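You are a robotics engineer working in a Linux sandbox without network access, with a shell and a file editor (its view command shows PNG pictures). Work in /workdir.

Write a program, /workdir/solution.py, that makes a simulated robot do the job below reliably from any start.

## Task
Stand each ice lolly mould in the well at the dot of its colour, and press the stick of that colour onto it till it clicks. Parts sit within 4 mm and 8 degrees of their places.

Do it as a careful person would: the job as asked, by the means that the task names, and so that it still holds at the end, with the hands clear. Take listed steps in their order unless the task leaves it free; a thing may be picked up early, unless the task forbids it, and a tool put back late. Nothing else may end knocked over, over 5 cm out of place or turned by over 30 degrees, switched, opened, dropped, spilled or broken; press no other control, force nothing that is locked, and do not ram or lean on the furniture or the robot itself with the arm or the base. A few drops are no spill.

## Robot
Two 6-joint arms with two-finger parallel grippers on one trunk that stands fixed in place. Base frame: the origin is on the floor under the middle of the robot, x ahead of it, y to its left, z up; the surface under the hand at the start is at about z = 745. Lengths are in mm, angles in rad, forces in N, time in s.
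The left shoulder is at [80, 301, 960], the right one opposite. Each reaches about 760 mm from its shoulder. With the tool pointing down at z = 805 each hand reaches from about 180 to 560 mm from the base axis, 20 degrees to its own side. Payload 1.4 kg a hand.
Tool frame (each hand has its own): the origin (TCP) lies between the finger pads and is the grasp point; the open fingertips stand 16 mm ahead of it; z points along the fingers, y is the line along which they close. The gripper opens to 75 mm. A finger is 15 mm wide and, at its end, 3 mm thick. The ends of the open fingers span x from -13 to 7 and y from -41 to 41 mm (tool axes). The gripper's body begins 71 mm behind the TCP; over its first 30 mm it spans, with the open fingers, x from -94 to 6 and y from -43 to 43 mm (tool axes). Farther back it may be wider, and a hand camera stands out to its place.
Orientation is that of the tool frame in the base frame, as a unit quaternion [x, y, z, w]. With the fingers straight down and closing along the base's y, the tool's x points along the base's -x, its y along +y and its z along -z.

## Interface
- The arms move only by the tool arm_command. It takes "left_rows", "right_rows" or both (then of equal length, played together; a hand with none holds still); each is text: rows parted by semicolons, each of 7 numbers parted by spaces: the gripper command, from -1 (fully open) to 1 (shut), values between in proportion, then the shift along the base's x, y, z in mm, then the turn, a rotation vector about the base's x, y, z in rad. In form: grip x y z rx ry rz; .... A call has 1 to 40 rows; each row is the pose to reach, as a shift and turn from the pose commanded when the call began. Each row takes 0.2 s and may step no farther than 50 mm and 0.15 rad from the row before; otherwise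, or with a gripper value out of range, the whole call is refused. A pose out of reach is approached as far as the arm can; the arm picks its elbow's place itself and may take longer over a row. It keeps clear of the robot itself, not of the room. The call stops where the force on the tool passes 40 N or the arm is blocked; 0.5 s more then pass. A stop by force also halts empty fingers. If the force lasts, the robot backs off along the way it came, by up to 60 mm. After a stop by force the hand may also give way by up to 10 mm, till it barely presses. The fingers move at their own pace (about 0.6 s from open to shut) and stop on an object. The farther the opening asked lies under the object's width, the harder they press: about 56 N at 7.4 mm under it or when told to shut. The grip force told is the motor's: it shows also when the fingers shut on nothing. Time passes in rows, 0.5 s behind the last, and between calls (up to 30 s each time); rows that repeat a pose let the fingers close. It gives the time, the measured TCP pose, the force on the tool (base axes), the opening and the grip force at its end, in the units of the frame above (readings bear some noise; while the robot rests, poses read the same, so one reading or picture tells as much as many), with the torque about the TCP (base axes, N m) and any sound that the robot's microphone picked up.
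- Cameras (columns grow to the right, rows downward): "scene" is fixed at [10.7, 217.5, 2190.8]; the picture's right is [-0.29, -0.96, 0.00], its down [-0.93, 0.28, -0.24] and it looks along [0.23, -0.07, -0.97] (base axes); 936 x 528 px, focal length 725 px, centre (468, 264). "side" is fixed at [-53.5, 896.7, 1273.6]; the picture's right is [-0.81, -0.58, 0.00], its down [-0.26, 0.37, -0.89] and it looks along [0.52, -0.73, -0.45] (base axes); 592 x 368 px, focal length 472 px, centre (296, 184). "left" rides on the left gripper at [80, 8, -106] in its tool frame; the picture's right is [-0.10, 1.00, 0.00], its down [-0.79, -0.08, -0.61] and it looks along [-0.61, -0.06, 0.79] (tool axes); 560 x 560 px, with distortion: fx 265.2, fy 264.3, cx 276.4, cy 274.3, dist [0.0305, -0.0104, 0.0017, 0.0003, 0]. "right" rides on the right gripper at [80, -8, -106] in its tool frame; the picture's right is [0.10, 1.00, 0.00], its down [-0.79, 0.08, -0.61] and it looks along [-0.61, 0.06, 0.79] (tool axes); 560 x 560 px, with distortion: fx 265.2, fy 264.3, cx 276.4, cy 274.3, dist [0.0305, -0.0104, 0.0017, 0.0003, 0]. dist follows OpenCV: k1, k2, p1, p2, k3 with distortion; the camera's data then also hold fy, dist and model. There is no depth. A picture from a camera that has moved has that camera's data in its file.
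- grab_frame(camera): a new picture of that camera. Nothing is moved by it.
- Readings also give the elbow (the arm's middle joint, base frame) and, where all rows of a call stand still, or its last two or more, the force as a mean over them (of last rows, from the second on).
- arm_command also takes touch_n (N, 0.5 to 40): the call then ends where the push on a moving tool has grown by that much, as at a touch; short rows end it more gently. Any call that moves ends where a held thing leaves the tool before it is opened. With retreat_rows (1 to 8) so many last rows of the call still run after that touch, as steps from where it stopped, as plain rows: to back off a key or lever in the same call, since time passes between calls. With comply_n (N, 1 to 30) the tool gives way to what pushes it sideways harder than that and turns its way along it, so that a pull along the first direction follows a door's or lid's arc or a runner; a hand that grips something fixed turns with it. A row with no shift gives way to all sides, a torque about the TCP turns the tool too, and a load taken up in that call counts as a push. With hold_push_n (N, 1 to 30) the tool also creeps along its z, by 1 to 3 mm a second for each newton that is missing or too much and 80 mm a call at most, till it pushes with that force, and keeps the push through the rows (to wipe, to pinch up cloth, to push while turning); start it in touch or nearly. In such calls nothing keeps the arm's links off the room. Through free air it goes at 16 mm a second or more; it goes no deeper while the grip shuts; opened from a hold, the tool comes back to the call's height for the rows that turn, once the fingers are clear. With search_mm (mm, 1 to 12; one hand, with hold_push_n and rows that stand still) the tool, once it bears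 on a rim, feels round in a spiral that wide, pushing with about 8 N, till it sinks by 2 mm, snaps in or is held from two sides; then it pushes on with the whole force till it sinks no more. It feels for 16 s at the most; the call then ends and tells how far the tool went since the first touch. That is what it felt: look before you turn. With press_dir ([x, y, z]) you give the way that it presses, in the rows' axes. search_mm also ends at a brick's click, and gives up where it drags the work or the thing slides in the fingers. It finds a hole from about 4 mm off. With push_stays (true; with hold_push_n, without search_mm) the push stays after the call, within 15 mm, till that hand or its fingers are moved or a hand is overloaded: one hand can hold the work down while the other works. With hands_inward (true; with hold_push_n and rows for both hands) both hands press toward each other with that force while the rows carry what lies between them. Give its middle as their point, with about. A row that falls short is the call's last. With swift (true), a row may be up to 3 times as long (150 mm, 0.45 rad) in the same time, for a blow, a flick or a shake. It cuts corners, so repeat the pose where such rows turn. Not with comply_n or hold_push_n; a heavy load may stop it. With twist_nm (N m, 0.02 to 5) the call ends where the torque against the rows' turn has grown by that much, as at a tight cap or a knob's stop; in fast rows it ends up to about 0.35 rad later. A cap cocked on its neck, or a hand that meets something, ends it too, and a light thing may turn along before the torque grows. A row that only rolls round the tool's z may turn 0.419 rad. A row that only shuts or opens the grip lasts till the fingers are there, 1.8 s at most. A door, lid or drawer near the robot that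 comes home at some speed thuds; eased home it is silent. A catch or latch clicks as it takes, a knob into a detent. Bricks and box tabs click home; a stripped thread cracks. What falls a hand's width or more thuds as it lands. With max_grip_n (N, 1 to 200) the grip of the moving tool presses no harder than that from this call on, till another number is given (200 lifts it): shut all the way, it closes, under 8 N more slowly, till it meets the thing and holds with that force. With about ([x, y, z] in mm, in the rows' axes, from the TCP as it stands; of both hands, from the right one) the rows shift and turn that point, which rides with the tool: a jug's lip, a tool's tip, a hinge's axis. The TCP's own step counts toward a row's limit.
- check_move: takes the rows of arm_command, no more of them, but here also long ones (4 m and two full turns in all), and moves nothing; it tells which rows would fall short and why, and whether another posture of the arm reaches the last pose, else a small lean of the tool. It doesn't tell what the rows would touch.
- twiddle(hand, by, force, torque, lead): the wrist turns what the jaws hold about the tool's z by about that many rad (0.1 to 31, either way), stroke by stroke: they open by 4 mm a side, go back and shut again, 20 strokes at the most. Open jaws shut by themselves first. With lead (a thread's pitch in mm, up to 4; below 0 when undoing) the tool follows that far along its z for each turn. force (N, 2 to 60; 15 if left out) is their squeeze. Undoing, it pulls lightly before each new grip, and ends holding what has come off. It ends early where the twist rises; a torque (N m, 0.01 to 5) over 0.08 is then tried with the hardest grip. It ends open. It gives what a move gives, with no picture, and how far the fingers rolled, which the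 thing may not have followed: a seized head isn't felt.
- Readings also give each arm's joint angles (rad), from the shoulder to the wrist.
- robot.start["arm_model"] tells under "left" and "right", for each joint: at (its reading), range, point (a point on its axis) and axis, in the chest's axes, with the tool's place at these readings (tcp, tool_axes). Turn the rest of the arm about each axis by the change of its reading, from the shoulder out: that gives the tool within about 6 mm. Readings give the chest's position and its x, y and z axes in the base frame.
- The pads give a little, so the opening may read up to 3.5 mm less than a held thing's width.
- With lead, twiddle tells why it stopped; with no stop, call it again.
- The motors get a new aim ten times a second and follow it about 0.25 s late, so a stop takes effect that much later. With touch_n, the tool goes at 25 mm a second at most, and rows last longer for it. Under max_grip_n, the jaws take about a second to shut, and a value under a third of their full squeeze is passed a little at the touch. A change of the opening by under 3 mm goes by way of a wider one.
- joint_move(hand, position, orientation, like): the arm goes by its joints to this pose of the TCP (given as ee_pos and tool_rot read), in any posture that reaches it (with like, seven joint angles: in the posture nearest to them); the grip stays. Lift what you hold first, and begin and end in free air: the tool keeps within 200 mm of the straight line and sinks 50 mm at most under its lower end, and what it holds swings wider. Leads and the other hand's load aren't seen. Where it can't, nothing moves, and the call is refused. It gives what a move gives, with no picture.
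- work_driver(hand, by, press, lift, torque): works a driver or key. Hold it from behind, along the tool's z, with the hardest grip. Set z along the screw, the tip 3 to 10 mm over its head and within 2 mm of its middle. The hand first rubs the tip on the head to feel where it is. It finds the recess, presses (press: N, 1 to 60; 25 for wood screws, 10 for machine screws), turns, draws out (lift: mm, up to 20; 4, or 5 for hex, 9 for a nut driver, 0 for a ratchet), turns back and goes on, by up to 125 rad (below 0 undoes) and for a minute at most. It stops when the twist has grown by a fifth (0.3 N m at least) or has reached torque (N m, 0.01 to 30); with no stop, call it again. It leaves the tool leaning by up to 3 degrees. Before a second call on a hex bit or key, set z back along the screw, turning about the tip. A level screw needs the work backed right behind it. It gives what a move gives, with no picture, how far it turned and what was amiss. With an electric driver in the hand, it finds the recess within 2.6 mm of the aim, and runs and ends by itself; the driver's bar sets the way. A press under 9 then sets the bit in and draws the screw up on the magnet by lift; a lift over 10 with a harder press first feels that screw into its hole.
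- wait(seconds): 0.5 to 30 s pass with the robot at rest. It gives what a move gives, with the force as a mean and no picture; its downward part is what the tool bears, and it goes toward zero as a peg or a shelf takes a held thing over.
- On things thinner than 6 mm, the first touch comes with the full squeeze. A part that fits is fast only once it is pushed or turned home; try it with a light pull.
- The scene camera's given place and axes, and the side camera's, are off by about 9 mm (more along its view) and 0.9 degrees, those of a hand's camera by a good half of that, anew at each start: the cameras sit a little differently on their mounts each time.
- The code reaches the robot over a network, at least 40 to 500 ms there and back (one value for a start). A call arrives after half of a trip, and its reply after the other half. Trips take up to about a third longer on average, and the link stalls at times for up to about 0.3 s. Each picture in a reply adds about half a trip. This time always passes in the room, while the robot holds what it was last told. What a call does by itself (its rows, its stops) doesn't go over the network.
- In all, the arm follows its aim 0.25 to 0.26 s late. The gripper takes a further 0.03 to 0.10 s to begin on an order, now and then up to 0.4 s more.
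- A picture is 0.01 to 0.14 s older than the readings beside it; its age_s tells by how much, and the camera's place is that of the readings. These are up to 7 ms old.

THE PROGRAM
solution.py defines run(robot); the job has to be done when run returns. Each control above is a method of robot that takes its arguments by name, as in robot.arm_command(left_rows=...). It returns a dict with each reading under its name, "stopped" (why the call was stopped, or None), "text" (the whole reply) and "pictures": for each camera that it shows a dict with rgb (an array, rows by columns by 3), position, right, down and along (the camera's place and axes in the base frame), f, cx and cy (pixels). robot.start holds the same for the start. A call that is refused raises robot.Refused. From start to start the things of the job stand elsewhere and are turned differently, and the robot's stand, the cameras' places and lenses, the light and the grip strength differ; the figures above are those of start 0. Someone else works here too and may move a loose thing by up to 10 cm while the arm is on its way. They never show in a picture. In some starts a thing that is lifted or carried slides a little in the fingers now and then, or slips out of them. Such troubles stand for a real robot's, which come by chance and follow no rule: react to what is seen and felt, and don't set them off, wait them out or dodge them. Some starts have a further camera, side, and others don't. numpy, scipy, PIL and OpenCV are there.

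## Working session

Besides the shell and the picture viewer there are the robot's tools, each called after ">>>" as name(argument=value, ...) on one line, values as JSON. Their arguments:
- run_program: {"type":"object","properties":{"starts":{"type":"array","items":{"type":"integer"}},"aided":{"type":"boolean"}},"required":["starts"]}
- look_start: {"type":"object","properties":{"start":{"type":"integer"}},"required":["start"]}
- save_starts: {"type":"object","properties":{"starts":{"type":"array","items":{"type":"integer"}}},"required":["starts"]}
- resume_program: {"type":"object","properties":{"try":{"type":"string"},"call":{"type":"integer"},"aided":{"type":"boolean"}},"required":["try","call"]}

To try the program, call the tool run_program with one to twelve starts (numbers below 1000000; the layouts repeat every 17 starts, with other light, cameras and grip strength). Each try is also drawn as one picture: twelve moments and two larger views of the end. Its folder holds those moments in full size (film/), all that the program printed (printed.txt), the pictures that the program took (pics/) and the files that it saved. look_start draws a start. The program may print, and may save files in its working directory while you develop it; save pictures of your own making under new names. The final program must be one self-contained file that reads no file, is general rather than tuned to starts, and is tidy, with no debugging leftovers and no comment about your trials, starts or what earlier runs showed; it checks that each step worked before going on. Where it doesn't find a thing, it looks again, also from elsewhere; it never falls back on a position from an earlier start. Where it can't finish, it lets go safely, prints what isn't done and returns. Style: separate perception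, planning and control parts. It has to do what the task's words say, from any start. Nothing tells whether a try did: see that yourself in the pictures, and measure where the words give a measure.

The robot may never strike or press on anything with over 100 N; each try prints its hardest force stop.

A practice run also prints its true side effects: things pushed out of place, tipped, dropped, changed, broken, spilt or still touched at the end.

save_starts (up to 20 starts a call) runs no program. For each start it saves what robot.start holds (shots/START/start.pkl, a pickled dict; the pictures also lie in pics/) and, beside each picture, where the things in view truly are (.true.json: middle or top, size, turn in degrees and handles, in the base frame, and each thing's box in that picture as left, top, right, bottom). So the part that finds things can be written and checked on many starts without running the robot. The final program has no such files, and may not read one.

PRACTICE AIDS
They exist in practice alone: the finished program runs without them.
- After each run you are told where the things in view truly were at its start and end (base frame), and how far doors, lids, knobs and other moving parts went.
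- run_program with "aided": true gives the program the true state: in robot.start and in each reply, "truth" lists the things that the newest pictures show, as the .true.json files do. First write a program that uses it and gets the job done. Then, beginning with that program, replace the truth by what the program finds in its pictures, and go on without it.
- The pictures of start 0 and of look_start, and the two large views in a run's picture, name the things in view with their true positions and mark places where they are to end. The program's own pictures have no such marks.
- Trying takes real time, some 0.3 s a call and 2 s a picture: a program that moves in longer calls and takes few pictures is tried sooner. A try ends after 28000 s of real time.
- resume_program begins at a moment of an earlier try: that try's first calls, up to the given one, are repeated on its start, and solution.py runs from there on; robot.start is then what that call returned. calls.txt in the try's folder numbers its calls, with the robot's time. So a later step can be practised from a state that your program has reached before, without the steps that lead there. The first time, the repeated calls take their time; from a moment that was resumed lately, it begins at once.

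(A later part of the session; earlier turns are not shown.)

```bash
cd /workdir && cat src/c_vision.py
```

```text
# ======================================================================================
# Perception: pictures, and fitting shapes to them
# ======================================================================================

HUE_RANGES = {"red": (-22, -12, 12, 17), "orange": (13, 18, 31, 37), "yellow": (35, 40, 60, 70),
              "green": (62, 75, 135, 150), "teal": (150, 160, 185, 193), "blue": (188, 196, 230, 245)}
SHADED_AS = {"orange": "red", "yellow": "orange"}


class View:
    """A picture, freed of distortion, with maps that tell how much each pixel shows a feature."""

    def __init__(self, camera, picture):
        self.camera, self.rgb = camera, picture["rgb"]
        self.focal = np.array([picture["f"], picture.get("fy", picture["f"])])
        self.middle = np.array([picture["cx"], picture["cy"]]) - 0.5
        if "dist" in picture:
            K = np.array([[self.focal[0], 0, self.middle[0]], [0, self.focal[1], self.middle[1]], [0, 0, 1]])
            maps = cv2.initUndistortRectifyMap(K, np.array(picture["dist"], float), None, K, self.rgb.shape[1::-1], cv2.CV_32FC1)
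            self.rgb = cv2.remap(self.rgb, *maps, cv2.INTER_CUBIC, borderMode=cv2.BORDER_REPLICATE)
        axes = np.stack([picture["right"], picture["down"], picture["along"]], 1)
        self.pose = pose(Rotation.from_matrix(axes).as_matrix(), picture["position"])
        self.size = np.array(self.rgb.shape[1::-1])
        self.robot = []
        self.maps = {}

    def project(self, points):
        """Pixels and depths of base frame points."""
        X = (points - self.pose[:3, 3]) @ self.pose[:3, :3]
        return X[..., :2] / np.maximum(X[..., 2:], 1) * self.focal + self.middle, X[..., 2]

    def shows(self, points, border=3):
        pixels, depth = self.project(points)
        return (depth > 20) & (pixels >= border).all(-1) & (pixels <= self.size - 1 - border).all(-1)

    def rays(self, pixels):
        flat = (np.asarray(pixels, float) - self.middle) / self.focal
        return np.concatenate([flat, np.ones_like(flat[..., :1])], -1) @ self.pose[:3, :3].T

    def at_height(self, pixels, z):
        rays = self.rays(pixels)
        return self.pose[:3, 3] + rays * (z - self.pose[2, 3]) / np.minimum(rays[..., 2:], -1e-3)

    def scale(self, point):
        """Pixels for each mm at that point."""
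        return self.focal[0] / max(self.project(point)[1], 30)

    @cached_property
    def masked(self):
        return footprint(self, self.robot) > 0

    @cached_property
    def smooth(self):
        return cv2.GaussianBlur(self.rgb.astype(np.float32), (0, 0), 0.6)

    @cached_property
    def hsv(self):
        hue, saturation, value = cv2.split(cv2.cvtColor(self.smooth, cv2.COLOR_RGB2HSV))
        return (hue + 60) % 360 - 60, saturation, value

    @cached_property
    def wood(self):
        """The table's hue, and for each pixel the saturation that the table has at its brightness."""
        hue, saturation, value = (c[::3, ::3].ravel() for c in self.hsv)
        wooden = (hue > 24) & (hue < 42) & (saturation > 0.25) & (saturation < 0.8) & (value > 60)
        level, tint = 1.0, 32.0
        usual = lambda v: np.interp(v, (0, 60, 110, 160, 210, 255), (0.9, 0.82, 0.7, 0.55, 0.43, 0.32))
        if wooden.mean() > 0.04:
            tint = float(np.median(hue[wooden]))
            level = float(np.clip(np.median(saturation[wooden] / usual(value[wooden])), 0.75, 1.3))
        table = np.minimum(level * usual(np.arange(256)), 0.88).astype(np.float32)
        return tint, table[self.hsv[2].astype(np.uint8)]

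    def cast(self, colour):
        """How strongly the light alone tints white and grey things with a colour's hue."""
        hue, saturation, value = (c[::3, ::3] for c in self.hsv)
        a, _, _, d = HUE_RANGES[colour]
        tinted = np.where((hue > a) & (hue < d), saturation, 0)[(saturation < 0.33) & (value > 70)]
        return 1.0 if colour == "orange" else max(0.04, np.percentile(np.append(tinted, 0), 93))

    def feature(self, name):
        if name not in self.maps:
            self.maps[name] = self.compute(name).astype(np.float32)
        return self.maps[name]

    def compute(self, name):
        hue, saturation, value = self.hsv
        if name == "light":
            return 2.0 * np.log(self.smooth @ np.float32([0.3, 0.5, 0.2]) + 30)
        if name == "dark":
            return ramp(value, 150, 40) * ramp(saturation * value, 55, 25)
        if name.startswith("maybe "):
            colour = name[6:]
            shaded = self.feature(SHADED_AS.get(colour, colour)) * ramp(value, 170, 120)
            a, b, c, d = HUE_RANGES[colour]
            glare = ramp(hue, a, b) * ramp(hue, d, c) * ramp(saturation - self.cast(colour), 0.03, 0.1) * ramp(value, 130, 180)
            greenish = ramp(hue - self.wood[0], 0, 3) * ramp(hue, 130, 100)
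            mirroring_tray = (colour in SHADED_AS) * greenish * ramp(saturation, 0.3, 0.45) * ramp(value, 180, 140)
            return np.maximum.reduce([self.feature(colour), shaded, glare, mirroring_tray, ramp(value, 50, 25)])
        tint, wood = self.wood
        if name == "pale":
            return ramp(saturation / wood, 0.95, 0.4) * ramp(value, 35, 70)
        a, b, c, d = HUE_RANGES[name]
        if name in ("orange", "yellow"):
            off = hue - tint + 32
            beyond = (saturation - wood) / (1 - wood)
            lean = np.clip((32 - off) / 16 if name == "orange" else (off - 36) / 14, -0.3, 0.5)
            return ramp(off, a, b) * ramp(off, d, c) * ramp(beyond + lean, 0.25, 0.7) * ramp(value, 25, 50)
        strong = ramp(saturation, 0.35, 0.55) if name == "red" else ramp(saturation - self.cast(name), 0.08, 0.28)
        return ramp(hue, a, b) * ramp(hue, d, c) * strong * ramp(saturation * value, 10, 24)


def sample(image, pixels):
    pixels = pixels.astype(np.float32)
    return cv2.remap(image, pixels[..., 0], pixels[..., 1], cv2.INTER_LINEAR, borderMode=cv2.BORDER_REPLICATE)


def crossings(shape, eye, points, grow=0.0):
    """Where the ray from the eye (0) through each point (1) enters each block; inf if it misses."""
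    entry = np.full((len(points), len(shape.blocks)), np.inf)
    rays = points - eye
    ways = unit(rays)
    for k, block in enumerate(shape.blocks):
        to_block = block.centre - eye
        near = np.flatnonzero(to_block @ to_block - (ways @ to_block) ** 2 < (block.radius + 2 * abs(grow)) ** 2)
        if len(near):
            speed = rays[near] @ block.planes[:, :3].T
            t = (grow - block.planes[:, :3] @ eye - block.planes[:, 3]) / np.where(np.abs(speed) < 1e-9, 1e-9, speed)
            first, last = np.where(speed < 0, t, -np.inf).max(1), np.where(speed < 0, np.inf, t).min(1)
            entry[near, k] = np.where((first < last) & (last > 0), first, np.inf)
    return entry


def hidden(view, points, bodies):
    return blocked(view.pose[:3, 3], points, [*bodies, *view.robot])


def blocked(eye, points, bodies):
    """Which points lie behind one of the bodies (shape, pose, margin)."""
    covered = np.zeros(len(points), bool)
    ways = unit(points - eye)
    for shape, T, margin in bodies:
        to_body = T[:3, :3] @ shape.centre + T[:3, 3] - eye
        near = ~covered & (to_body @ to_body - (ways @ to_body) ** 2 < (shape.radius + 2 * margin) ** 2)
        if near.any():
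            back = inv(T)
            local_eye, local = carry(back, eye[None])[0], carry(back, points[near])
            reach = 1 - (3 * margin + 1) / np.linalg.norm(local - local_eye, axis=1)
            covered[near] = crossings(shape, local_eye, local, margin).min(1) < reach
    return covered


class Edges:
    """The edge points of a shape that a view should show, and the edges found near them.

    Bodies may hide the shape, and its outline doesn't show against a twin of its own colour.
    """

    CHOICES = 3

    def __init__(self, view, shape, T, colour, bodies, twins=()):
        self.view = view
        eye = carry(inv(T), view.pose[None, :3, 3])[0]
        sight = unit(eye - shape.points)
        facing1, facing2 = (sight * shape.face1).sum(1), (sight * shape.face2).sum(1)
        keep = np.where(shape.owner < 0, facing1 > 0.15, facing1 * facing2 < 0)
        keep &= view.shows(carry(T, shape.points)) & (np.abs((sight * shape.tangents).sum(1)) < 0.97)
        index = np.flatnonzero(keep)
        owner = shape.owner[index]
        outside = shape.points[index] + np.where(owner < 0, 0, 0.4)[:, None] * shape.outward[index]
        entry = crossings(shape, eye, outside, -0.05)
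        entry[owner[:, None] == np.arange(len(shape.blocks))] = np.inf
        index = index[entry.min(1) > np.where(owner < 0, 0.998, 1e9)]
        index = index[~hidden(view, carry(T, shape.points[index]), bodies)]
        beyond = carry(T, eye + 3 * (shape.points[index] - eye))
        index = index[(shape.owner[index] < 0) | ~blocked(view.pose[:3, 3], beyond, twins)]
        self.points = shape.points[index]
        self.features = np.where(shape.features[index] == "own", colour or "", shape.features[index])
        pixels = view.project(carry(T, self.points))[0]
        along = view.project(carry(T, self.points + 0.1 * shape.tangents[index]))[0] - pixels
        out = view.project(carry(T, self.points + 0.1 * shape.outward[index]))[0] - pixels
        normals = unit(along[:, ::-1] * (1, -1))
        self.normals = normals * np.where((normals * out).sum(1) < 0, -1, 1)[:, None]
        self.pixels = pixels

    def search(self, reach):
        """Finds for each point the strongest drops of its feature along the outward normal."""
        n = len(self.points)
        steps = np.arange(-reach - 1.5, reach + 1.6, 0.5)
        lines = self.pixels[:, None] + steps[:, None] * self.normals[:, None]
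        profile = np.zeros((n, len(steps)), np.float32)
        for name in np.unique(self.features):
            rows = self.features == name
            profile[rows] = sample(self.view.feature(name), lines[rows])
        drop = profile[:, :-4] - profile[:, 4:]
        peak = np.where((drop[:, 1:-1] >= drop[:, :-2]) & (drop[:, 1:-1] > drop[:, 2:]), drop[:, 1:-1], 0)
        best = np.argsort(-peak, 1)[:, :self.CHOICES]
        rows = np.arange(n)[:, None]
        before, at, after = (drop[rows, best + k] for k in range(3))
        self.offsets = steps[best + 3] + 0.25 * (before - after) / np.minimum(before - 2 * at + after, -1e-6)
        self.strength = ramp(peak[rows, best], 0.08, 0.35)
        self.offsets[self.strength == 0] = 0

    def sharpen(self):
        """Moves each edge found to where the colour itself is halfway between its two sides."""
        steps = np.arange(-3, 3.1, 0.5)
        lines = self.pixels[:, None, None] + (self.offsets[..., None] + steps)[..., None] * self.normals[:, None, None]
        colour = sample(self.view.smooth, lines.reshape(len(lines), -1, 2)).reshape(len(lines), -1, len(steps), 3)
        contrast = colour[:, :, 2] - colour[:, :, -3]
        slope = ((colour[:, :, :-2] - colour[:, :, 2:]) * unit(contrast)[:, :, None]).sum(-1)
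        weight = np.maximum(slope - 0.4 * slope.max(-1, keepdims=True), 0) * np.exp(-(steps[1:-1] / 2.5) ** 2)
        self.offsets = self.offsets + (weight * steps[1:-1]).sum(-1) / (weight.sum(-1) + 1e-6)

    def equations(self, T, tolerance):
        """Slopes by a small motion of the shape, misses in pixels, and weights."""
        view = self.view
        relative = inv(view.pose) @ T
        X = carry(relative, self.points)
        flat = X[:, :2] / X[:, 2:]
        moved = ((flat * view.focal + view.middle - self.pixels) * self.normals).sum(1)
        misses = self.offsets - moved[:, None]
        weights = self.strength / (1 + (misses / tolerance) ** 2) ** 2
        rows, choice = np.arange(len(X)), weights.argmax(1)
        pull = self.normals * view.focal / X[:, 2:]
        slope = np.c_[pull, -(pull * flat).sum(1)] @ relative[:3, :3]
        return np.c_[slope, np.cross(self.points, slope)], misses[rows, choice], weights[rows, choice]


class Fit:
    """A shape's pose drawn onto the edges in some views, starting from T and held by a prior.

    Blur and glare make a thing look a little thicker or thinner, so each kind of edge may swell.
    """

    SWELL = 0.35

    def __init__(self, views, shape, T, covariance, colour=None, bodies=(), twins=(), reaches=(10, 5, 3), prior=None):
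        self.pose, self.support, self.count = T, 0.0, 0
        self.information, self.pull = np.zeros((6, 6)), np.zeros(6)
        prior, stiffness = T if prior is None else prior, np.linalg.inv(covariance)
        for reach in reaches:
            self.edges = [e for e in (Edges(v, shape, self.pose, colour, bodies, twins) for v in views) if len(e.points) > 3]
            if not self.edges:
                return
            for edges in self.edges:
                edges.search(reach)
                if reach <= 3:
                    edges.sharpen()
            shading = np.concatenate([e.features == "light" for e in self.edges])
            for tolerance in (reach, 0.7 * reach, 0.5 * reach, 0.4 * reach):
                J, miss, weight = (np.concatenate(x) for x in zip(*(e.equations(self.pose, tolerance) for e in self.edges)))
                weight = weight / (max(1.0, 0.25 * reach) ** 2 * (0.5 + weight.sum() / 150))
                J = np.c_[J, shading, ~shading]
                H, g = J.T @ (J * weight[:, None]), J.T @ (miss * weight)
                swell = H[:6, 6:] / (np.diag(H)[6:] + self.SWELL ** -2)
                self.information, self.pull = H[:6, :6] - swell @ H[6:, :6], g[:6] - swell @ g[6:]
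                step = np.linalg.solve(self.information + stiffness, self.pull + stiffness @ to_vector(inv(self.pose) @ prior))
                self.pose = self.pose @ from_vector(step)
                self.pull = self.pull - self.information @ step
        weights = np.concatenate([e.equations(self.pose, 2.5)[2] for e in self.edges])
        self.support, self.count = float(weights.mean()), len(weights)
        self.covariance = np.linalg.inv(self.information + stiffness)


def spread(mm, degrees):
    """Covariance of a pose from its deviations; each may be one number or three."""
    return np.diag(np.concatenate([np.broadcast_to(mm, 3), rad(np.broadcast_to(degrees, 3))]) ** 2.0)


def paint(canvas, outlines):
    """Fills the convex hull of each set of pixels."""
    for pixels in outlines:
        hull = cv2.convexHull(np.clip(pixels * 16, -1e6, 1e6).astype(np.int32))
        cv2.fillConvexPoly(canvas, hull, 1, cv2.LINE_8, 4)
    return canvas


def footprint(view, bodies):
    """Mask of the pixels that the bodies cover."""
    canvas = np.zeros(view.size[::-1], np.uint8)
    for shape, T, _ in bodies:
        seen = (view.project(carry(T, block.corners)) for block in shape.blocks)
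        paint(canvas, [pixels for pixels, depth in seen if depth.min() > 10])
    return canvas


class Overlap:
    """How well a shape at a pose covers the pixels of its colour, in square mm; a hole is a miss well inside the outline."""

    def __init__(self, view, shape, T, colour, bodies, twins):
        centre = carry(T, shape.centre[None])[0]
        self.hit = self.miss = self.hole = self.stray = 0.0
        if view.project(centre)[1] < 40:
            return
        cell = max(1.0, 1.5 * view.scale(centre))
        corners = view.project(carry(T, shape.corners))[0]
        low = np.maximum(corners.min(0) - 14 * cell, 0)
        high = np.minimum(corners.max(0) + 14 * cell, view.size - 1)
        if (high - low < 2 * cell).any():
            return
        grid = np.stack(np.meshgrid(*(np.arange(a, b, cell) for a, b in zip(low, high))), -1)
        coloured = sample(view.feature(colour), grid)
        canvas = np.zeros(coloured.shape, np.uint8)
        paint(canvas, [(view.project(carry(T, b.corners))[0] - low) / cell for b in shape.blocks])
        eye = view.pose[:3, 3]
        rays = view.rays(grid[canvas > 0])
        local = carry(inv(T), np.vstack([eye, eye + rays]))
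        entry = crossings(shape, local[0], local[1:]).min(1)
        on = np.isfinite(entry)
        visible = ~hidden(view, eye + rays[on] * entry[on, None], bodies)
        inside, maybe = (image[canvas > 0][on] for image in (coloured, sample(view.feature("maybe " + colour), grid)))
        near = cv2.dilate(canvas, np.ones((3, 3), np.uint8)) > 0
        for twin, twin_pose, _ in twins:
            other = paint(np.zeros_like(canvas), [(view.project(carry(twin_pose, b.corners))[0] - low) / cell for b in twin.blocks])
            near |= cv2.dilate(other, np.ones((5, 5), np.uint8)) > 0
        area = (cell / view.scale(centre)) ** 2
        self.hit = area * float((inside * np.where(visible, 1, 0.6)).sum())
        missing = ramp(maybe, 0.6, 0) * visible
        self.miss = area * float(missing.sum())
        self.hole = area * float((missing * cv2.erode(canvas, np.ones((3, 3), np.uint8))[canvas > 0][on]).sum())
        self.stray = area * float(ramp(coloured[~near], 0.4, 1).sum())

    @property
    def filled(self):
        return self.hit / (self.hit + self.hole + 0.3 * (self.miss - self.hole) + 1)


def patches(view, colour, excluded):
    """Middles of the patches of a colour, largest first, as pixels."""
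    mask = ((view.feature(colour) > 0.5) & (excluded == 0)).astype(np.uint8)
    _, _, stats, middles = cv2.connectedComponentsWithStats(cv2.morphologyEx(mask, cv2.MORPH_CLOSE, np.ones((3, 3), np.uint8)))
    found = []
    for area, middle in zip(stats[1:, cv2.CC_STAT_AREA], middles[1:]):
        point = view.at_height(middle, TABLE_Z + 25)
        if 130 < point[0] < 900 and abs(point[1]) < 900 and area / view.scale(point) ** 2 > 35:
            found.append((area / view.scale(point) ** 2, middle))
    return [middle for _, middle in sorted(found, key=lambda f: -f[0])]


def match_outlines(view, shape, rests, pixel, weights, count):
    """The best poses for a shape near a pixel, out of resting poses that may slide sideways."""
    heights = carry(rests, shape.centre[None])[:, 0, 2]
    anchors = np.array([view.at_height(pixel, z) for z in heights])
    poses = rests.copy()
    poses[:, :2, 3] += anchors[:, :2] - carry(rests, shape.centre[None])[:, 0, :2]
    cell = max(1.0, 2.0 * view.scale(anchors[0]))
    blocks = [(view.project(carry(poses, b.corners))[0] - pixel) / cell for b in shape.blocks if b.radius > 7]
    half = int(min(max(np.abs(b).max() for b in blocks) + 1, 60))
    slide = int(42 * view.scale(anchors[0]) / cell)
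    steps = np.arange(-half - slide, half + slide + 1) * cell
    grid = (np.stack(np.meshgrid(steps, steps), -1) + pixel).astype(np.float32)
    field = cv2.remap(weights, grid[..., 0], grid[..., 1], cv2.INTER_LINEAR, borderValue=-0.2)
    scores = []
    for k in range(len(poses)):
        template = paint(np.zeros((2 * half + 1,) * 2, np.float32), [b[k] + half for b in blocks])
        _, score, _, place = cv2.minMaxLoc(cv2.matchTemplate(field, template, cv2.TM_CCORR))
        poses[k, :3, 3] += view.at_height(pixel + (np.array(place) - slide) * cell, heights[k]) - anchors[k]
        scores.append(score)
    chosen = []
    for k in np.argsort(scores)[::-1]:
        if all(abs(poses[k, :3, 2] @ T[:3, 2]) < 0.93 or poses[k, :3, 2] @ T[:3, 2] < 0 or abs(poses[k, :3, 0] @ T[:3, 0]) < 0.85 for T in chosen):
            chosen.append(poses[k])
            if len(chosen) == count:
                break
    return chosen


def resting_poses(shape, attitudes):
    """Poses at the origin for each (tilt, roll, height of the lowest point) and every 15 degrees of yaw."""
    poses = []
    for tilt, roll, lowest in attitudes:
        T = turn(1, rad(tilt)) @ turn(2, rad(roll))
        T[2, 3] = TABLE_Z + lowest - carry(T, shape.corners)[:, 2].min()
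        poses.append(turn(2, rad(np.arange(0, 360 if tilt % 180 else 180, 15))) @ T)
    return np.concatenate(poses)


def rate_poses(view, feature, inside, outside, poses):
    """For each pose, how much better the inside points show a feature than the outside points."""
    image = cv2.blur(np.where(view.masked, np.float32(0.4), view.feature(feature)), (3, 3))
    scores = []
    for some in np.array_split(poses, len(poses) // 4000 + 1):
        pixels = view.project(carry(some, np.vstack([inside, outside])))[0].astype(np.float32)
        values = cv2.remap(image, pixels[..., 0], pixels[..., 1], cv2.INTER_LINEAR, borderValue=0.4)
        scores.append(values[:, :len(inside)].mean(1) - values[:, len(inside):].sum(1) / max(1, len(outside)))
    return np.concatenate(scores)


def best_apart(poses, scores, count, mm, angle):
    """The best-scoring poses that differ from each other."""
    chosen = []
    for k in np.argsort(-scores)[:400]:
        if all(d > mm or a > angle for d, a in (apart(T, poses[k]) for T in chosen)):
            chosen.append(poses[k])
            if len(chosen) == count:
                break
    return chosen
```

View /workdir/v/a.png

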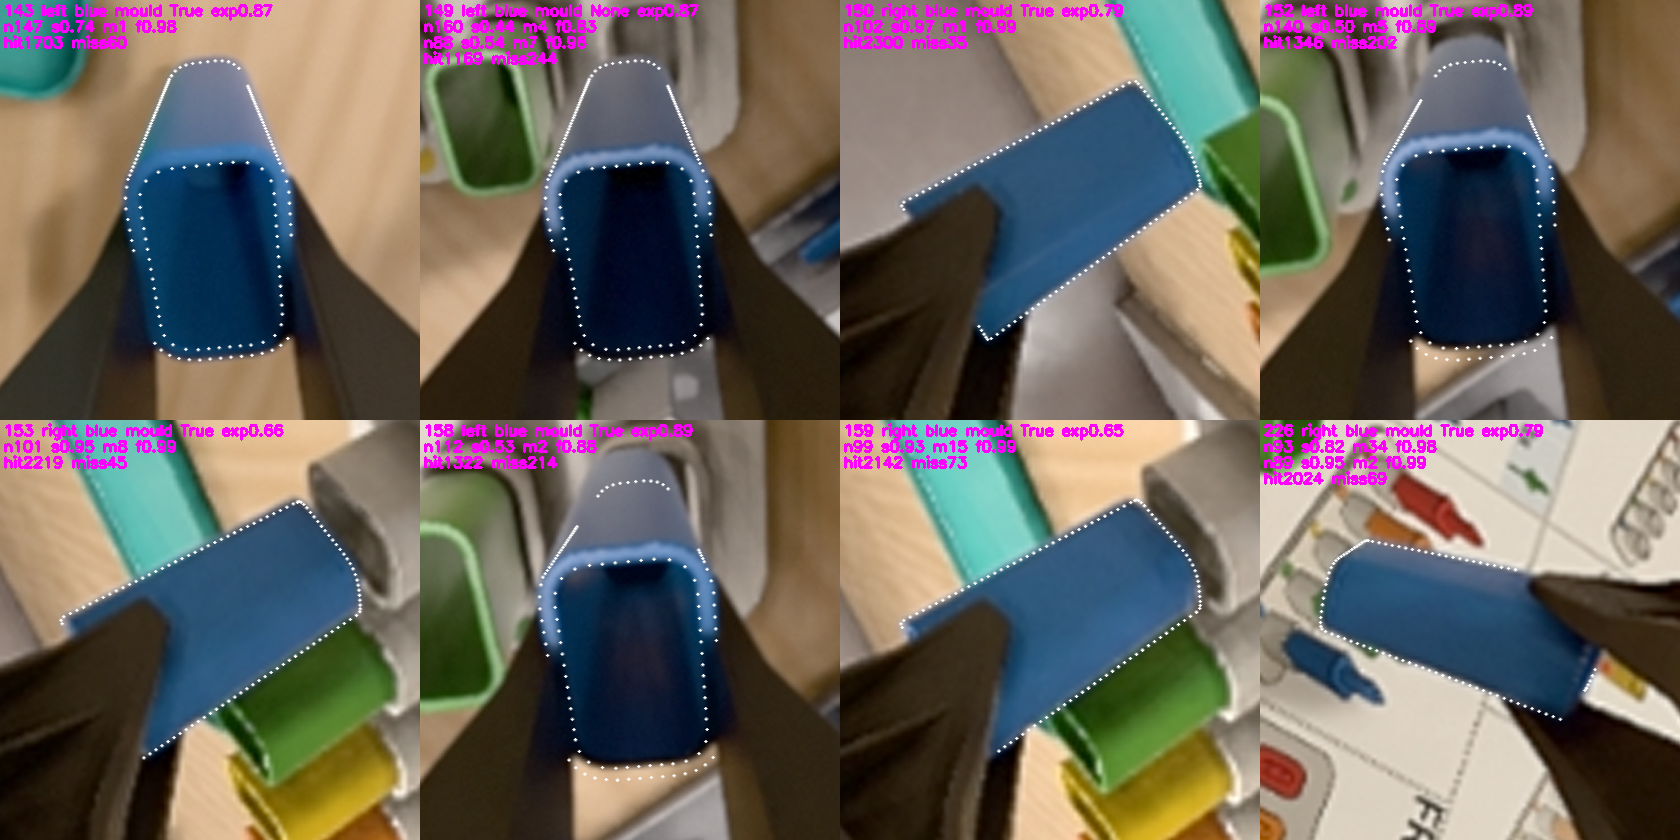

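```bash
cd /workdir && cat dev/replay.py dev/tracer.py dev/rel.py; sed -n 1,60p dev/viz.py; sed -n 155,182p src/e_world.py; ls -d runs/*/st | tr '\n' ' '
```

```text
"""replay.py RUN [own] : runs the run's own solution.py (or current one) on the log; exposes G (globals), tr"""
import sys,glob,os,traceback
sys.path.insert(0,'/workdir/dev')
from logged import *
import tracer as T
def replay(run,own=False,upto=None):
    d=glob.glob(f'/workdir/runs/{run}*')[0];os.makedirs('/tmp/rp',exist_ok=True);os.chdir('/tmp/rp')
    G={'__name__':'<run_path>'};p=d+'/solution.py' if own else '/workdir/solution.py';exec(compile(open(p).read(),p,'exec'),G)
    R=Replay(run);R.upto=upto;keep=[];ini=T.Tracer.__init__
    def init(s,*a,**k): ini(s,*a,**k);keep.append(s)
    T.Tracer.__init__=init
    try: G['run'](R)
    except End as e: print('END',e)
    except Exception: traceback.print_exc(limit=-2)
    return G,keep[0]
def state_at(run,n,sol='/workdir/dev/sol.py'):
    """state from the last checkpoint before call n with current code; returns G,skills, and iterator of later records"""
    d=glob.glob(f'/workdir/runs/{run}*')[0];os.makedirs('/tmp/rp',exist_ok=True);os.chdir('/tmp/rp')
    G={'__name__':'<run_path>'};exec(compile(open(sol).read(),sol,'exec'),G)
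    R=Replay(run);tr=T.Tracer(G,R);return G,tr,tr.load(f'{d}/ck{n}.pkl')
def look_state(run,n):
    """(G, world, view, focus) just before the observe of call n, with the current dev/sol.py"""
    import sol
    d=glob.glob(f'/workdir/runs/{run}*')[0] if run!='rp' else '/tmp/rp'
    tr=T.Tracer.__new__(T.Tracer);tr.G=sol.__dict__;tr.robot=None
    return tr.load(f'{d}/st/{n}.pkl' if str(n).isdigit() else f'{d}/{n}.pkl')
"""dev tracing: checkpoints, overlays, truth"""
import sys,pickle,time,os,glob,io
import numpy as np,cv2
from logged import Logged
np.set_printoptions(precision=1,suppress=True,linewidth=200)
class Tracer:
    def __init__(s,G,robot,n0=0):
        s.G=G;s.robot=Logged(robot);s.robot.n=n0;s.f=open('trace.txt','w');s.t0=time.time();s.k=0;s.truth={};s.sk=None
    def log(s,*a):
        r=s.sk.arms.reply if s.sk else {}
        print(f"[{s.robot.n} t{r.get('time_s',0):.0f} r{time.time()-s.t0:.0f}]",*a,file=s.f,flush=True)
    def shared(s):
        G=s.G;d={('shape',k):v for k,v in G['SHAPES'].items()};d['robot']=s.robot
        for k,v in G.items():
            for kk,x in ([(None,v)] if not isinstance(v,dict) or k.startswith('__') else v.items()):
                for k3,y in ([(None,x)] if not isinstance(x,dict) else x.items()):
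                    if isinstance(y,G['Shape']): d[('shp',k,kk,k3)]=y
        d.update({('cls',k):v for k,v in G.items() if isinstance(v,type) and getattr(v,'__module__','')==G['__name__']})
        return d
    def save(s,obj,tag=''):
        s.pickle(obj,f'ck{s.robot.n}.pkl')
        s.log('checkpoint',tag)
    def load(s,path):
        d=s.shared()
        class U(pickle.Unpickler):
            def persistent_load(p,k): return d[k]
        return U(open(path,'rb')).load()
    def overlay(s,view,w,seen,focus):
        G=s.G;im=(255*(view.rgb/255.)**.8).astype(np.uint8);z=1.5;im=cv2.resize(im,None,fx=z,fy=z,interpolation=cv2.INTER_CUBIC)
        for t in w.fixtures+w.parts:
            if not t.found: continue
            col={True:(255,255,255),False:(255,0,255),None:(0,255,255)}[seen.get(t)]
            for p in G['Edges'](view,t.shape,t.pose,t.colour,w.bodies(t)).pixels:
                if np.abs(p).max()<5000: cv2.circle(im,tuple(((p+.5)*z*8-4).astype(int)),6,col,-1,cv2.LINE_AA,3)
        cv2.putText(im,f'{s.robot.n} {view.camera} '+' '.join(f'{t}:{seen.get(t)}' for t in focus),(5,20),0,.6,(0,255,0),2)
        os.makedirs('ov',exist_ok=True);cv2.imwrite(f'ov/{s.robot.n:04d}.jpg',im[...,::-1],[1,88])
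    def dump(s,w,view,focus):
        os.makedirs('st',exist_ok=True);v=object.__new__(type(view));v.__dict__={k:x for k,x in view.__dict__.items() if k not in('smooth','hsv','wood','masked')};v.maps={}
        s.pickle((w,v,focus),f'st/{s.robot.n}.pkl')
    def pickle(s,obj,path):
        ids={id(v):k for k,v in s.shared().items()}
        class P(pickle.Pickler):
            def persistent_id(p,o): return ids.get(id(o))
        with open(path,'wb') as f: P(f).dump(obj)
    def install(s):
        G=s.G;W=G['World'];A=G['Arms'];S=G['Skills']
        ob=W.observe
        def observe(w,view,focus=()):
            s.dump(w,view,focus)
            before={t:(t.pose,t.local) for t in focus};cam=w.cameras[view.camera].pose
            seen=ob(w,view,focus);cam2=w.cameras[view.camera].pose;out=[]
            for t in focus:
                mm,a=G['apart'](G['inv'](cam)@before[t][0],G['inv'](cam2)@t.pose);out.append(f'{t}:{seen.get(t)} {mm:.1f}mm {np.degrees(a):.1f}d')
            if len(focus)==2 and focus[1].parent in w.tools.values():
                T={t['name'].replace(' lolly',''):t for t in s.robot.truth.values()};a,b=T.get(str(focus[0]).replace('stand','white stand')),T.get(str(focus[1]))
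                c=lambda t:G['carry'](t.pose,np.array([[0,0,{'stick':-9.,'mould':36,'stand':18}[t.kind]]]))[0]
                if a and b: out.append('relerr %s'%(c(focus[1])-c(focus[0])-np.subtract(b['centre'],a['centre'])))
            s.log('  look',view.camera,'; '.join(out),'| lost:',[str(t) for t,v in seen.items() if v is False]);s.overlay(view,w,seen,focus);return seen
        W.observe=observe
        ti=A.take_in
        def take_in(a,r):
            ti(a,r)
            if r.get('stopped') or r.get('heard'): s.log('  !!',r.get('stopped'),r.get('heard'))
        A.take_in=take_in
        se=A.settle
        def settle(a,h,T,tol,*x,**k):
            e0=G['apart'](a.world.tools[h].pose,T)[0];n=s.robot.n;e=se(a,h,T,tol,*x,**k);s.log(f'  settle {e0:.1f}->{e:.1f} in {s.robot.n-n}');return e
        A.settle=settle
    def true(s,cam='scene'):
        r=s.robot.grab_frame(camera=cam)
        for t in r.get('truth') or []: s.truth[t['name']]=t
        return s.truth

def drive(G,robot,prepare=None):
    """runs the job with tracing; /workdir/dev/resume (path of a checkpoint, one per line, popped) resumes"""
    import traceback,json
    ck=None
    if robot.start.get('time_s',1)>0:
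        L=open('/workdir/dev/resume').read().split();open('/workdir/dev/resume','w').write(' '.join(L[1:]))
        run,n=L[0].split(':');ck=(glob.glob(f'/workdir/runs/{run}*')[0]+f'/ck{n}.pkl',int(n))
    tr=Tracer(G,robot,ck[1] if ck else 0);tr.install();J=G['Job'];S=G['Skills'];P=G['Planner']
    job=tr.load(ck[0]) if ck else J(tr.robot);tr.sk=job.skills;w=job.world
    if ck: tr.log('resumed',ck)
    elif prepare: prepare(job,tr)
    def true(part):
        for t in tr.robot.truth.values():
            if part.colour and part.colour in t['name'] and part.kind in t['name']: return f"true {t['centre']} tilt {t['tilt']}"
        return ''
    def d(g):
        q=g['genes'];return 'h%d ah%.0f mis%.0f/%.0f sp%.0f c%.1f'%(g['hold'],q[7],np.degrees(q[8]),np.degrees(q[9]),g['opening']-g['width'],g['cost'])
    def wrap(C,name,before=None,after=None):
        f=getattr(C,name)
        def g(o,*a,**k):
            if before: tr.log(before(*a,**k))
            r=f(o,*a,**k)
            if after and after(r,*a,**k): tr.log(after(r,*a,**k))
            return r
        setattr(C,name,g)
    def cen(p): return G['carry'](p.pose,np.array([[0,0,-9. if p.kind=='stick' else 36]]))[0].round(0)
    def tilt(T): return np.degrees(np.arccos(np.clip(T[2,2],-1,1)))
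    wrap(S,'pick',lambda p,pl:f'PICK {p} {pl.hand} {d(pl.grasp)} total {pl.cost:.1f} least {pl.least} tooltilt {180-tilt(p.pose@pl.grasp["pose"]):.0f} at {cen(p)} tilt {tilt(p.pose):.0f} {true(p)}')
    wrap(P,'adjust',None,lambda g,p,pl:'  adjusted '+(d(g) if g is not None else 'None'))
    wrap(S,'take',None,lambda r,p,h,g:f'  took gap {w.tools[h].gap} of {g["width"]} F {job.skills.arms.force(h)}')
    wrap(S,'hand_over',lambda p,h,m:f'HANDOVER {p} from {h} {d(m.grasp)} cost {m.cost:.1f}')
    wrap(S,'lay',lambda p,h,m:f'LAY {p} at {m.place[:3,3]}')
    wrap(S,'seat',lambda p,h,way:f'SEAT {p} {h} tooltilt {np.degrees(np.arccos(-np.linalg.inv(p.local)[2,2])):.0f}')
    wrap(P,'vantage',None,lambda r,*a:'  vantage '+(str(r[0])+str((G['forward'](*r)@G['MOUNTS'][r[0]])[:3,3]) if r else 'None'))
    wrap(S,'check',None,lambda r,p,h:f'  HOME {p} {np.array(w.off_seat(p))*(1,1,57)} {true(p)}')
    wrap(S,'search',lambda p:f'SEARCH {p}',lambda r,p:f'  found {p} {p.sure} at {cen(p)} tilt {tilt(p.pose):.0f} {true(p)}')
    wrap(S,'recheck',lambda p:f'RECHECK {p}',lambda r,p:f'  rechecked {p} {p.home}')
    wrap(S,'set_down',lambda p,h:f'SETDOWN {p}')
    wrap(G['World'],'find_fixture',None,lambda r,v,t:f'  FIXTURE {t} {t.sure} {t.centre}')
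    wrap(P,'lift',None,lambda r,*a:f'  lift {r and round(r[1],1)}' if a[-1]==10 else None)
    wrap(S,'shift_rack',lambda m:f'SHIFT RACK tilt{np.degrees(np.arccos(m.way[:,2,2].min().clip(-1,1))):.0f} {m.hand} c{m.cost:.1f} from {w.rack.pose[:2,3]} to {m.way[-1][:2,3]} turn {np.degrees(G["apart"](m.way[-1],w.rack.pose)[1]):.0f} load {[str(p) for p in w.in_rack()]}',lambda r,m:f'  shifted {w.rack.pose[:3,3]}')
    wrap(P,'easing',lambda p,*a:f'EASING {p}',lambda r,p,*a:f'  easing {bool(r)}')
    wrap(S,'rake',lambda f,p,h,way:f'RAKE {f} at {cen(f)} {true(f)} with {p} {h} room {job.planner.reach(h,way)[1]*100}',lambda r,f,p,h,way:f'  raked {true(f)}')
    wrap(P,'fetch_rake',lambda f,r:f'FETCH RAKE for {f}',lambda r,*a:f'  rake {r and str(r[0])}')
    wrap(S,'lies_flat',None,lambda r,f:f'  lies_flat {f} {r}')
    wrap(S,'examine',lambda p,h:f'EXAMINE {p}',lambda r,p,h:f'  examined {p.sure}')
    wrap(G['World'],'find_held',None,lambda r,v,p,h:f'  find_held {p.sure}')
    wrap(S,'survey',None,lambda r:'SURVEY '+' '.join(f'{p.colour[0]}{p.kind[0]}{int(p.sure)}' for p in w.parts)+str([str(f) for f in w.fixtures if not f.sure]))
    wrap(G['Arms'],'push',None,lambda r,h,T,f,**k:f'   push {-f[2]:.0f} F {job.skills.arms.force(h)} off {np.array(w.off_seat(w.held(h)[0]))*(1,1,57) if w.held(h) else 0}')
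    gl=S.glide
    def glide(o,h,*p,**k):
        gl(o,h,*p,**k)
        for q in w.held(h):
            if w.off_seat(q)[0]<8: tr.log(f'   glide F {job.skills.arms.force(h)} off {np.array(w.off_seat(q))*(1,1,57)}')
    S.glide=glide
    st=J.step
    def step(j):
        tr.pickle(j,f'ck{tr.robot.n}.pkl');r=j.skills.arms.reply
        tr.log('-- step')
        if os.path.exists('/workdir/dev/stop') or os.path.exists('stop') or r.get('time_s',0)>2200: return False
        try: return st(j)
        except G['Trouble'] as e: tr.log('TROUBLE',e);raise
        except robot.Refused as e: tr.log('REFUSED',e);raise
    J.step=step
    try: job.run()
    except Exception: tr.log(traceback.format_exc());raise
    import resource;tr.log('END cpu',round(time.process_time()),'rss',resource.getrusage(0).ru_maxrss//1024,[str(p) for p in w.parts if not p.home])

def layout(robot):
    T={t['name']:t for t in robot.start['truth']};best=[]
    for k in range(17):
        S=pickle.load(open(f'/workdir/dev/state{k}.pkl','rb'))
        best.append(sum(np.linalg.norm(S[n.replace(' lolly','')][:2,3]-t['centre'][:2]) for n,t in T.items() if 'lolly m' in n or 'lolly sti' in n))
    return int(np.argmin(best))
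def only(job,tr):
    cs=eval(open('/workdir/dev/only').read()).get(layout(tr.robot),'roygb')
    for p in job.world.parts:
        if p.colour[0] not in cs: job.tries[p]=job.PATIENCE
"""rel.py RUN n.. : belief vs truth for the focus things after a look"""
import sys
sys.path.insert(0,'/workdir/dev')
import numpy as np,sol
from replay import look_state
from logged import records
np.set_printoptions(precision=1,suppress=True,linewidth=200)
run=sys.argv[1];ns=[int(x) for x in sys.argv[2:]]
T={}
for n,(name,k,r) in enumerate(records(run)):
    if n in ns: T[n]={t['name']:t for t in r.get('truth') or []}
    if n>=max(ns): break
for n in ns:
    w,v,focus=look_state(run,n);seen=w.observe(v,focus)
    print(n,v.camera,'cam',v.pose[:3,3],'look',v.pose[:3,2].round(2))
    for t in focus:
        tt=[x for nm,x in T[n].items() if t.kind in nm and (not t.colour or t.colour in nm) and 'tray' not in nm and 'rack' not in nm]
        c=sol.carry(t.pose,np.array([[0,0,-9. if t.kind=='stick' else 36 if t.kind=='mould' else 18]]))[0]
        print('  ',t,seen[t],c,'z',t.pose[:3,2].round(3)*100,'yaw %.1f'%np.degrees(np.arctan2(t.pose[1,0],t.pose[0,0])),[{k:x for k,x in x.items() if k not in('box','name','size')} for x in tt[:1]])
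    if len(focus)==2:
        C=focus[1].covariance_from(focus[0]);print('   rel sd',np.sqrt(np.diag(C))[:3],np.degrees(np.sqrt(np.diag(C))[3:]))
import sys,pickle,time
sys.path.insert(0,'/workdir/dev')
from sol import *
from mont import mont
np.set_printoptions(precision=2,suppress=True,linewidth=170)
def true_pose(t):
    n=t['name'];T=pose(p=t['centre'])@turn(2,rad(t['yaw']))
    if 'stick' in n: return T@shift(z=9)
    if 'leaflet' in n: return T@shift(0,-t['size'][1]/2,-t['size'][2]/2)
    return T@shift(z=-t['size'][2]/2)
def shape_of(n):
    for k,s in(('mould',MOULD_SHAPE),('stick',STICK_SHAPE),('stand',STAND_SHAPE),('teal',TRAY_SHAPE),('grey',RACK_SHAPE),('leaflet',LEAFLET_SHAPE)):
        if k in n: return s
def truth(s):
    import glob,json
    T={}
    for k in (s%17,s%17+17):
      for f in glob.glob(f'/workdir/shots/{k}/pics/*.true.json'):
        for t in json.load(open(f))['things']: T[t['name']]=t
    return T
def draw(view,items,z=2,crop=None,gamma=.75):
    im=cv2.resize((255*(view.rgb/255.)**gamma).astype(np.uint8),None,fx=z,fy=z,interpolation=cv2.INTER_CUBIC)
    for it in items:
        if isinstance(it,Fit):
            for e in it.edges:
                if e.view is not view: continue
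                w=e.equations(it.pose,2.5)[2]
                for p,k in zip(view.project(carry(it.pose,e.points))[0],w): cv2.circle(im,tuple(((p+.5)*z*8-4).astype(int)),8,(0,255,255) if k>.4 else(255,0,255),-1,cv2.LINE_AA,3)
        else:
            sh,T=it[:2]
            if len(sh.points): P=Edges(view,sh,T,'red',it[2] if len(it)>2 and isinstance(it[2],list) else []).pixels
            else:
                P,dd=view.project(carry(T,np.vstack([points_along(a,b,5) for bl in sh.blocks for a,b,_,_ in bl.edges])));P=P[dd>20]
            for p in P:
                if np.abs(p).max()<5000: cv2.circle(im,tuple(((p+.5)*z*8-4).astype(int)),8,(255,255,255) if len(it)<4 else it[3],-1,cv2.LINE_AA,3)
    if crop is not None:
        c,r=crop;c=((np.array(c)+.5)*z).astype(int);r=int(r*z);im=cv2.copyMakeBorder(im,r,r,r,r,0);c=np.clip(c,0,[im.shape[1]-2*r,im.shape[0]-2*r]);im=im[c[1]:c[1]+2*r,c[0]:c[0]+2*r]
    return im
def read_pose(last,h): return pose(Rotation.from_quat(last[h+'_tool_rot']).as_matrix(),last[h+'_ee_pos'])

    # ---- pictures

    def view(self, camera, picture):
        view = View(camera, picture)
        if camera not in self.cameras:
            self.cameras[camera] = Frame(self.belief, view.pose, spread((9, 9, 16), 0.9))
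        view.arms = {h: (t.reading, t.gap) for h, t in self.tools.items()}
        return self.aim(view)

    def aim(self, view):
        """Gives a view the camera pose and the arms that the belief now holds for its moment."""
        view.pose, view.robot = self.cameras[view.camera].pose, []
        for hand, (reading, gap) in view.arms.items():
            tool = self.tools[hand]
            joints = tool.joints if np.abs(reading - tool.reading).max() < 0.02 else tool.reading + tool.errors[:6]
            joints = joints + reading - tool.reading
            T = forward(hand, joints)
            if hand == view.camera:
                view.pose = T @ self.cameras[hand].local
                view.robot += [(s, U, 1.5) for s, U, _ in gripper_bodies(hand, T, gap) if s is not CAMERA_SHAPES[hand]]
            else:
                view.robot += gripper_bodies(hand, T, gap, 2) + link_bodies(hand, joints)
        return view

    def fuse_fit(self, slopes, before, fit, floor):
        softer = np.linalg.inv(np.eye(6) + fit.information @ floor)
        self.belief.fuse(slopes, softer @ fit.information, softer @ (fit.pull + fit.information @ to_vector(inv(before) @ fit.pose)))
runs/011_start0/st runs/012_start0/st runs/013_start0/st runs/015_start0/st runs/016_start0/st runs/019_start0/st runs/019_start1/st runs/019_start6/st runs/019_start7/st runs/020_start1/st runs/020_start3/st runs/020_start6/st runs/020_start7/st runs/021_start0/st runs/021_start10/st runs/021_start2/st runs/021_start9/st runs/022_start12/st runs/022_start13/st runs/022_start14/st runs/022_start16/st runs/022_start4/st runs/022_start5/st runs/022_start8/st runs/024_start11/st runs/024_start12/st runs/024_start14/st runs/024_start19/st runs/024_start20/st runs/024_start7/st runs/024_start8/st runs/025_start12/st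 runs/025_start15/st runs/025_start24/st runs/025_start29/st runs/025_start32/st runs/025_start4/st runs/026_start10/st runs/026_start13/st runs/026_start16/st runs/026_start17/st runs/026_start5/st runs/026_start9/st runs/028_start4/st runs/030_start53/st runs/031_start53/st runs/032_start55/st runs/032_start57/st runs/032_start58/st runs/032_start59/st runs/032_start63/st runs/032_start64/st runs/032_start66/st 
```

```bash
cd /workdir && grep -n "def vantage" -A48 src/g_planner.py; cat src/h_control.py
```

```text
129:    def vantage(self, thing, eyes, goal=None):
130-        """An empty hand and its joint angles for a near, clear look at a thing, square to the looks from some eyes; or None.
131-
132-        A held thing is looked at where it will be once its tool has got to the goal.
133-        """
134-        world, best = self.world, (np.inf, None)
135-        points = carry(thing.pose if goal is None else goal @ thing.local, thing.shape.cloud[::len(thing.shape.cloud) // 50])
136-        centre = (points.min(0) + points.max(0)) / 2
137-        yaw, tilt, roll, distance = (self.random.uniform(a, b, 4000) for a, b in ((-2.4, 2.4), (0, 1.4), (-1.6, 1.6), (190, 430)))
138-        sights = tool_pose((0, 0, 0), yaw, tilt) @ turn(2, roll)
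139-        tools = pose(p=centre - (distance + thing.shape.radius - 50)[:, None] * sights[:, :3, 2]) @ sights @ turn(1, 0.27) @ shift(-80, 0, 106)
140-        alike = sum((sights[:, :3, 2] @ unit(centre - eye)) ** 2 for eye in eyes)
141-        for hand in (h for h in HANDS if not world.held(h)):
142-            other = world.tools[OTHER[hand]]
143-            stations = [other.pose] if goal is None else [other.pose, goal @ shift(z=-STANDOFF), shift(z=-40) @ goal, goal]
144-            arms = [gripper_bodies(other.hand, T, other.gap, 10) + link_bodies(other.hand, inverse(other.hand, T)[0], 10) for T in stations]
145-            joints, room = self.reach(hand, tools)
146-            travel = np.linalg.norm((joints - world.tools[hand].joints) * JOINT_LEVERS, axis=1)
147-            costs = np.where(room > 0.1, distance / 100 + 3 * alike + travel / 1200, np.inf)
148-            costs[table_clearance(gripper_bodies(hand, tools, OPEN)) < 30] = np.inf
149-            order, clear = np.argsort(costs)[:np.isfinite(costs).sum()], []
150-            while len(order) and len(clear) < 30:
151-                some, order = order[:100], order[100:]
152-                bodies = gripper_bodies(hand, tools[some], OPEN) + link_bodies(hand, joints[some])[1:]
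153-                clear += list(some[clearance(bodies, self.obstacles() + sum(arms, []), 23.0, 22.0) > 22])
154-            screens = world.bodies(thing) + [(shape, T, 2) for shape, T, _ in arms[-1]]
155-            for k in clear[:50]:
156-                cost = costs[k] + 4 * blocked((tools[k] @ MOUNTS[hand])[:3, 3], points, screens).mean()
157-                best = min(best, (cost, (hand, joints[k])), key=lambda option: option[0])
158-        return best[1]
159-
160-    # ---- picking up
161-
162-    def rate_picks(self, part, hand, grasps, least):
163-        """The cost of reaching a part with each of the grasps. Nothing else may be between the fingers; what failed before is shunned."""
164-        tools, obstacles = part.pose @ grasps["pose"], self.obstacles(part) + [(p.shape, p.pose, 0) for p in self.world.riders(part)]
165-        stations = [(tools @ shift(z=-back), grasps["opening"]) for back in (0, 14, 32, STANDOFF)]
166-        stations += [(tools, grasps["width"] + share * (grasps["opening"] - grasps["width"])) for share in (0, 0.5)]
167-        costs = self.rate_stations(hand, stations, obstacles, least)
168-        costs += barrier(clearance([(SHUT_FINGERS, tools, 0)], self.obstacles(part), 0.0), GRAZING)
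169-        costs += shortfall(np.clip(self.reach(hand, shift(z=60) @ tools)[1], -0.1, 1), 0.1, 1.0)
170-        for failed in self.failures:
171-            mm, angle = apart(failed, tools)
172-            costs += 4 * np.exp(-(mm / 20) ** 2 - (angle / 0.5) ** 2)
173-        return costs
174-
175-    def refine(self, part, hand, grasps, least, rounds, extra=lambda grasps: 0, step=GENE_STEP):
176-        """The grasps, each changed a little to make its pick cheaper."""
177-        def cost_of(genes):
# ======================================================================================
# Control: moving arms whose joints are soft and stick
# ======================================================================================


class Arms:
    """Plays paths of true joint angles, leading each joint by what its friction holds it back."""

    FRICTION = np.array([4.0, 11.0, 7.5, 6.5, 6.5, 6.0]) / 1000
    SCATTER = np.array([1.8, 3.0, 3.0, 2.5, 2.5, 2.5]) / 1000
    BACKLASH = np.array([2.7, 0.8, 0.0, 0.0, 0.0, 0.8]) / 1000
    STIFFNESS = np.array([80.0, 80.0, 80.0, 10.0, 10.0, 10.0]) * 1000

    def __init__(self, robot, world):
        self.robot, self.world = robot, world
        self.command = {h: self.read_joints(robot.start, h) for h in HANDS}
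        self.side = {h: np.zeros(6) for h in HANDS}
        self.opening = {h: OPEN for h in HANDS}
        self.snaps, self.adrift = 0, set()
        self.take_in(robot.start)

    @staticmethod
    def read_joints(reply, hand):
        return inverse(hand, pose(Rotation.from_quat(reply[f"{hand}_tool_rot"]).as_matrix(), reply[f"{hand}_ee_pos"]))[0]

    def take_in(self, reply):
        self.reply = reply
        self.snaps += "snap" in str(reply.get("heard"))
        for hand, tool in self.world.tools.items():
            reading = self.read_joints(reply, hand)
            lag = (self.command[hand] - reading) / self.FRICTION
            self.side[hand] = np.where(np.abs(lag) > 0.3, np.sign(lag), self.side[hand])
            tool.read(reading - self.BACKLASH * self.side[hand], reply[f"{hand}_finger_gap"])

    def force(self, hand):
        return np.array(self.reply[f"{hand}_ft_force"])

    def look(self, camera):
        return self.world.view(camera, self.robot.grab_frame(camera=camera)["pictures"][camera])

    def play(self, hand, commands, **options):
        """Sends commanded joint angles as rows, in as many calls as it takes; False if it was stopped."""
        grip, before = 1 - 2 * self.opening[hand] / OPEN, np.vstack([self.command[hand], commands[:-1]])
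        mm, angle = apart(forward(hand, before), forward(hand, commands))
        commands = np.vstack([np.linspace(a, b, n + 2)[1:] for a, b, n in zip(before, commands, np.maximum(mm / 44, angle / 0.13).astype(int))])
        while len(commands):
            start, poses = forward(hand, self.command[hand]), forward(hand, commands[:40])
            turns = Rotation.from_matrix(poses[:, :3, :3] @ start[:3, :3].T).as_rotvec()
            count = max(1, np.argmax(np.append(np.linalg.norm(turns, axis=1) > 2.0, True)))
            rows = np.c_[np.full(count, grip), poses[:count, :3, 3] - start[:3, 3], turns[:count]]
            reply = self.robot.arm_command(**{f"{hand}_rows": ";".join(" ".join(f"{v:.5f}" for v in row) for row in rows)}, **options)
            short = "out of reach" in reply["text"]
            self.command[hand] = commands[count - 1]
            for halted in HANDS if reply["stopped"] else [hand] * short:
                self.command[halted] = self.read_joints(reply, halted)
                self.adrift.add(halted)
            self.take_in(reply)
            if reply["stopped"] or short:
                return False
            commands = commands[count:]
        return True

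    def anchor(self, hand):
        """After a move that was stopped or fell short, makes sure of the pose that the rows count from. Needs free air."""
        if hand in self.adrift:
            self.adrift.remove(hand)
            T = forward(hand, self.command[hand])
            self.take_in(self.robot.joint_move(hand=hand, position=T[:3, 3].tolist(), orientation=Rotation.from_matrix(T[:3, :3]).as_quat().tolist(),
                                               like=self.reply[f"{hand}_joint angles"]))

    def follow(self, hand, path, speed, **options):
        """Goes along true joint angles, from the present ones on, at about that many mm a second."""
        tool = self.world.tools[hand]
        path = np.vstack([tool.joints, path])
        fine = np.vstack([np.linspace(a, b, 8, endpoint=False) for a, b in zip(path, path[1:])] + [path[-1]])
        poses = forward(hand, fine)
        mm, angle = apart(poses[:-1], poses[1:])
        clock = np.cumsum(np.append(0, np.maximum(mm / min(0.2 * speed, 34), angle / min(0.001 * speed, 0.095)) + 1e-6))
        ticks = np.cumsum([0] + [1] * int(np.ceil(clock[-1])) + [0.4])
        steps = np.stack([np.interp(ticks / ticks[-1] * clock[-1], clock, joint) for joint in fine.T], 1)
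        moving = np.ptp(steps, axis=0) > 0.002
        lead = np.sign(np.diff(steps, axis=0)) * (self.FRICTION + self.BACKLASH)
        commands = np.where(moving, steps[1:] + lead, tool.joints) - tool.offsets
        return self.play(hand, np.vstack([commands, commands[-1]]), **options)

    def glide(self, hand, poses, speed, **options):
        """Goes in straight lines through true tool poses."""
        return self.follow(hand, inverse(hand, lines_through(self.world.tools[hand].pose, poses, 6))[0], speed, **options)

    def settle(self, hand, T, tolerance, point=np.eye(4), height_weight=1.0, tries=5):
        """Nudges the tool till a frame that rides on it is where the true tool pose T would put it.

        A joint that starts to move lands a little off, so only those move that are worth it.
        A nearly straight arm follows small commands poorly, so it is nudged more timidly.
        """
        tool = self.world.tools[hand]
        straight = ramp(tool.joints[2], -0.45, -0.8)
        subsets = np.array(list(itertools.product((0, 1), repeat=6)))
        for attempt in range(tries + 1):
            here = tool.pose @ point
            weights = np.diag([1, 1, height_weight, 35, 35, 35]) @ adjoint(pose(here[:3, :3]))
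            error = weights @ to_vector(inv(here) @ T @ point)
            if np.linalg.norm(error) < tolerance + 1.7 * straight + 0.25 * attempt or attempt == tries:
                break
            J = (weights @ adjoint(inv(point)) @ tool_jacobian(hand, tool.joints)) * subsets[:, None]
            turns = np.linalg.solve(J.transpose(0, 2, 1) @ J + 30 * np.eye(6), (error @ J)[..., None])
            expected = ((error - (J @ turns)[..., 0]) ** 2).sum(1) + ((J * self.SCATTER) ** 2).sum((1, 2))
            turn_by = np.clip(turns[expected[1:].argmin() + 1, :, 0], -0.04, 0.04)
            way = np.sign(turn_by)
            lead = way * (self.FRICTION + self.BACKLASH) * np.where(way == self.side[hand], 1, 0.85 - 0.7 * straight)
            lead = np.where(way * (self.command[hand] - tool.reading) > np.abs(lead), self.command[hand] - tool.reading, lead)
            if not self.play(hand, np.linspace(self.command[hand], tool.reading + turn_by + lead, 4)[1:]):
                break
        return np.linalg.norm(error)

    def push(self, hand, T, force, rows=5):
        """Commands the true tool pose T, and beyond it by as much as the joints give under that force."""
        joints = inverse(hand, T)[0]
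        give = tool_jacobian(hand, joints)[:3].T @ (T[:3, :3].T @ force) / self.STIFFNESS
        return self.play(hand, np.linspace(self.command[hand], joints - self.world.tools[hand].offsets + give, rows + 1)[1:])

    def relax(self, hand):
        """Takes the push off whatever the tool touches."""
        return self.play(hand, np.linspace(self.command[hand], self.world.tools[hand].reading, 5)[1:])

    def set_opening(self, hand, opening):
        self.opening[hand] = opening
        return self.play(hand, np.array([self.command[hand]]))
```

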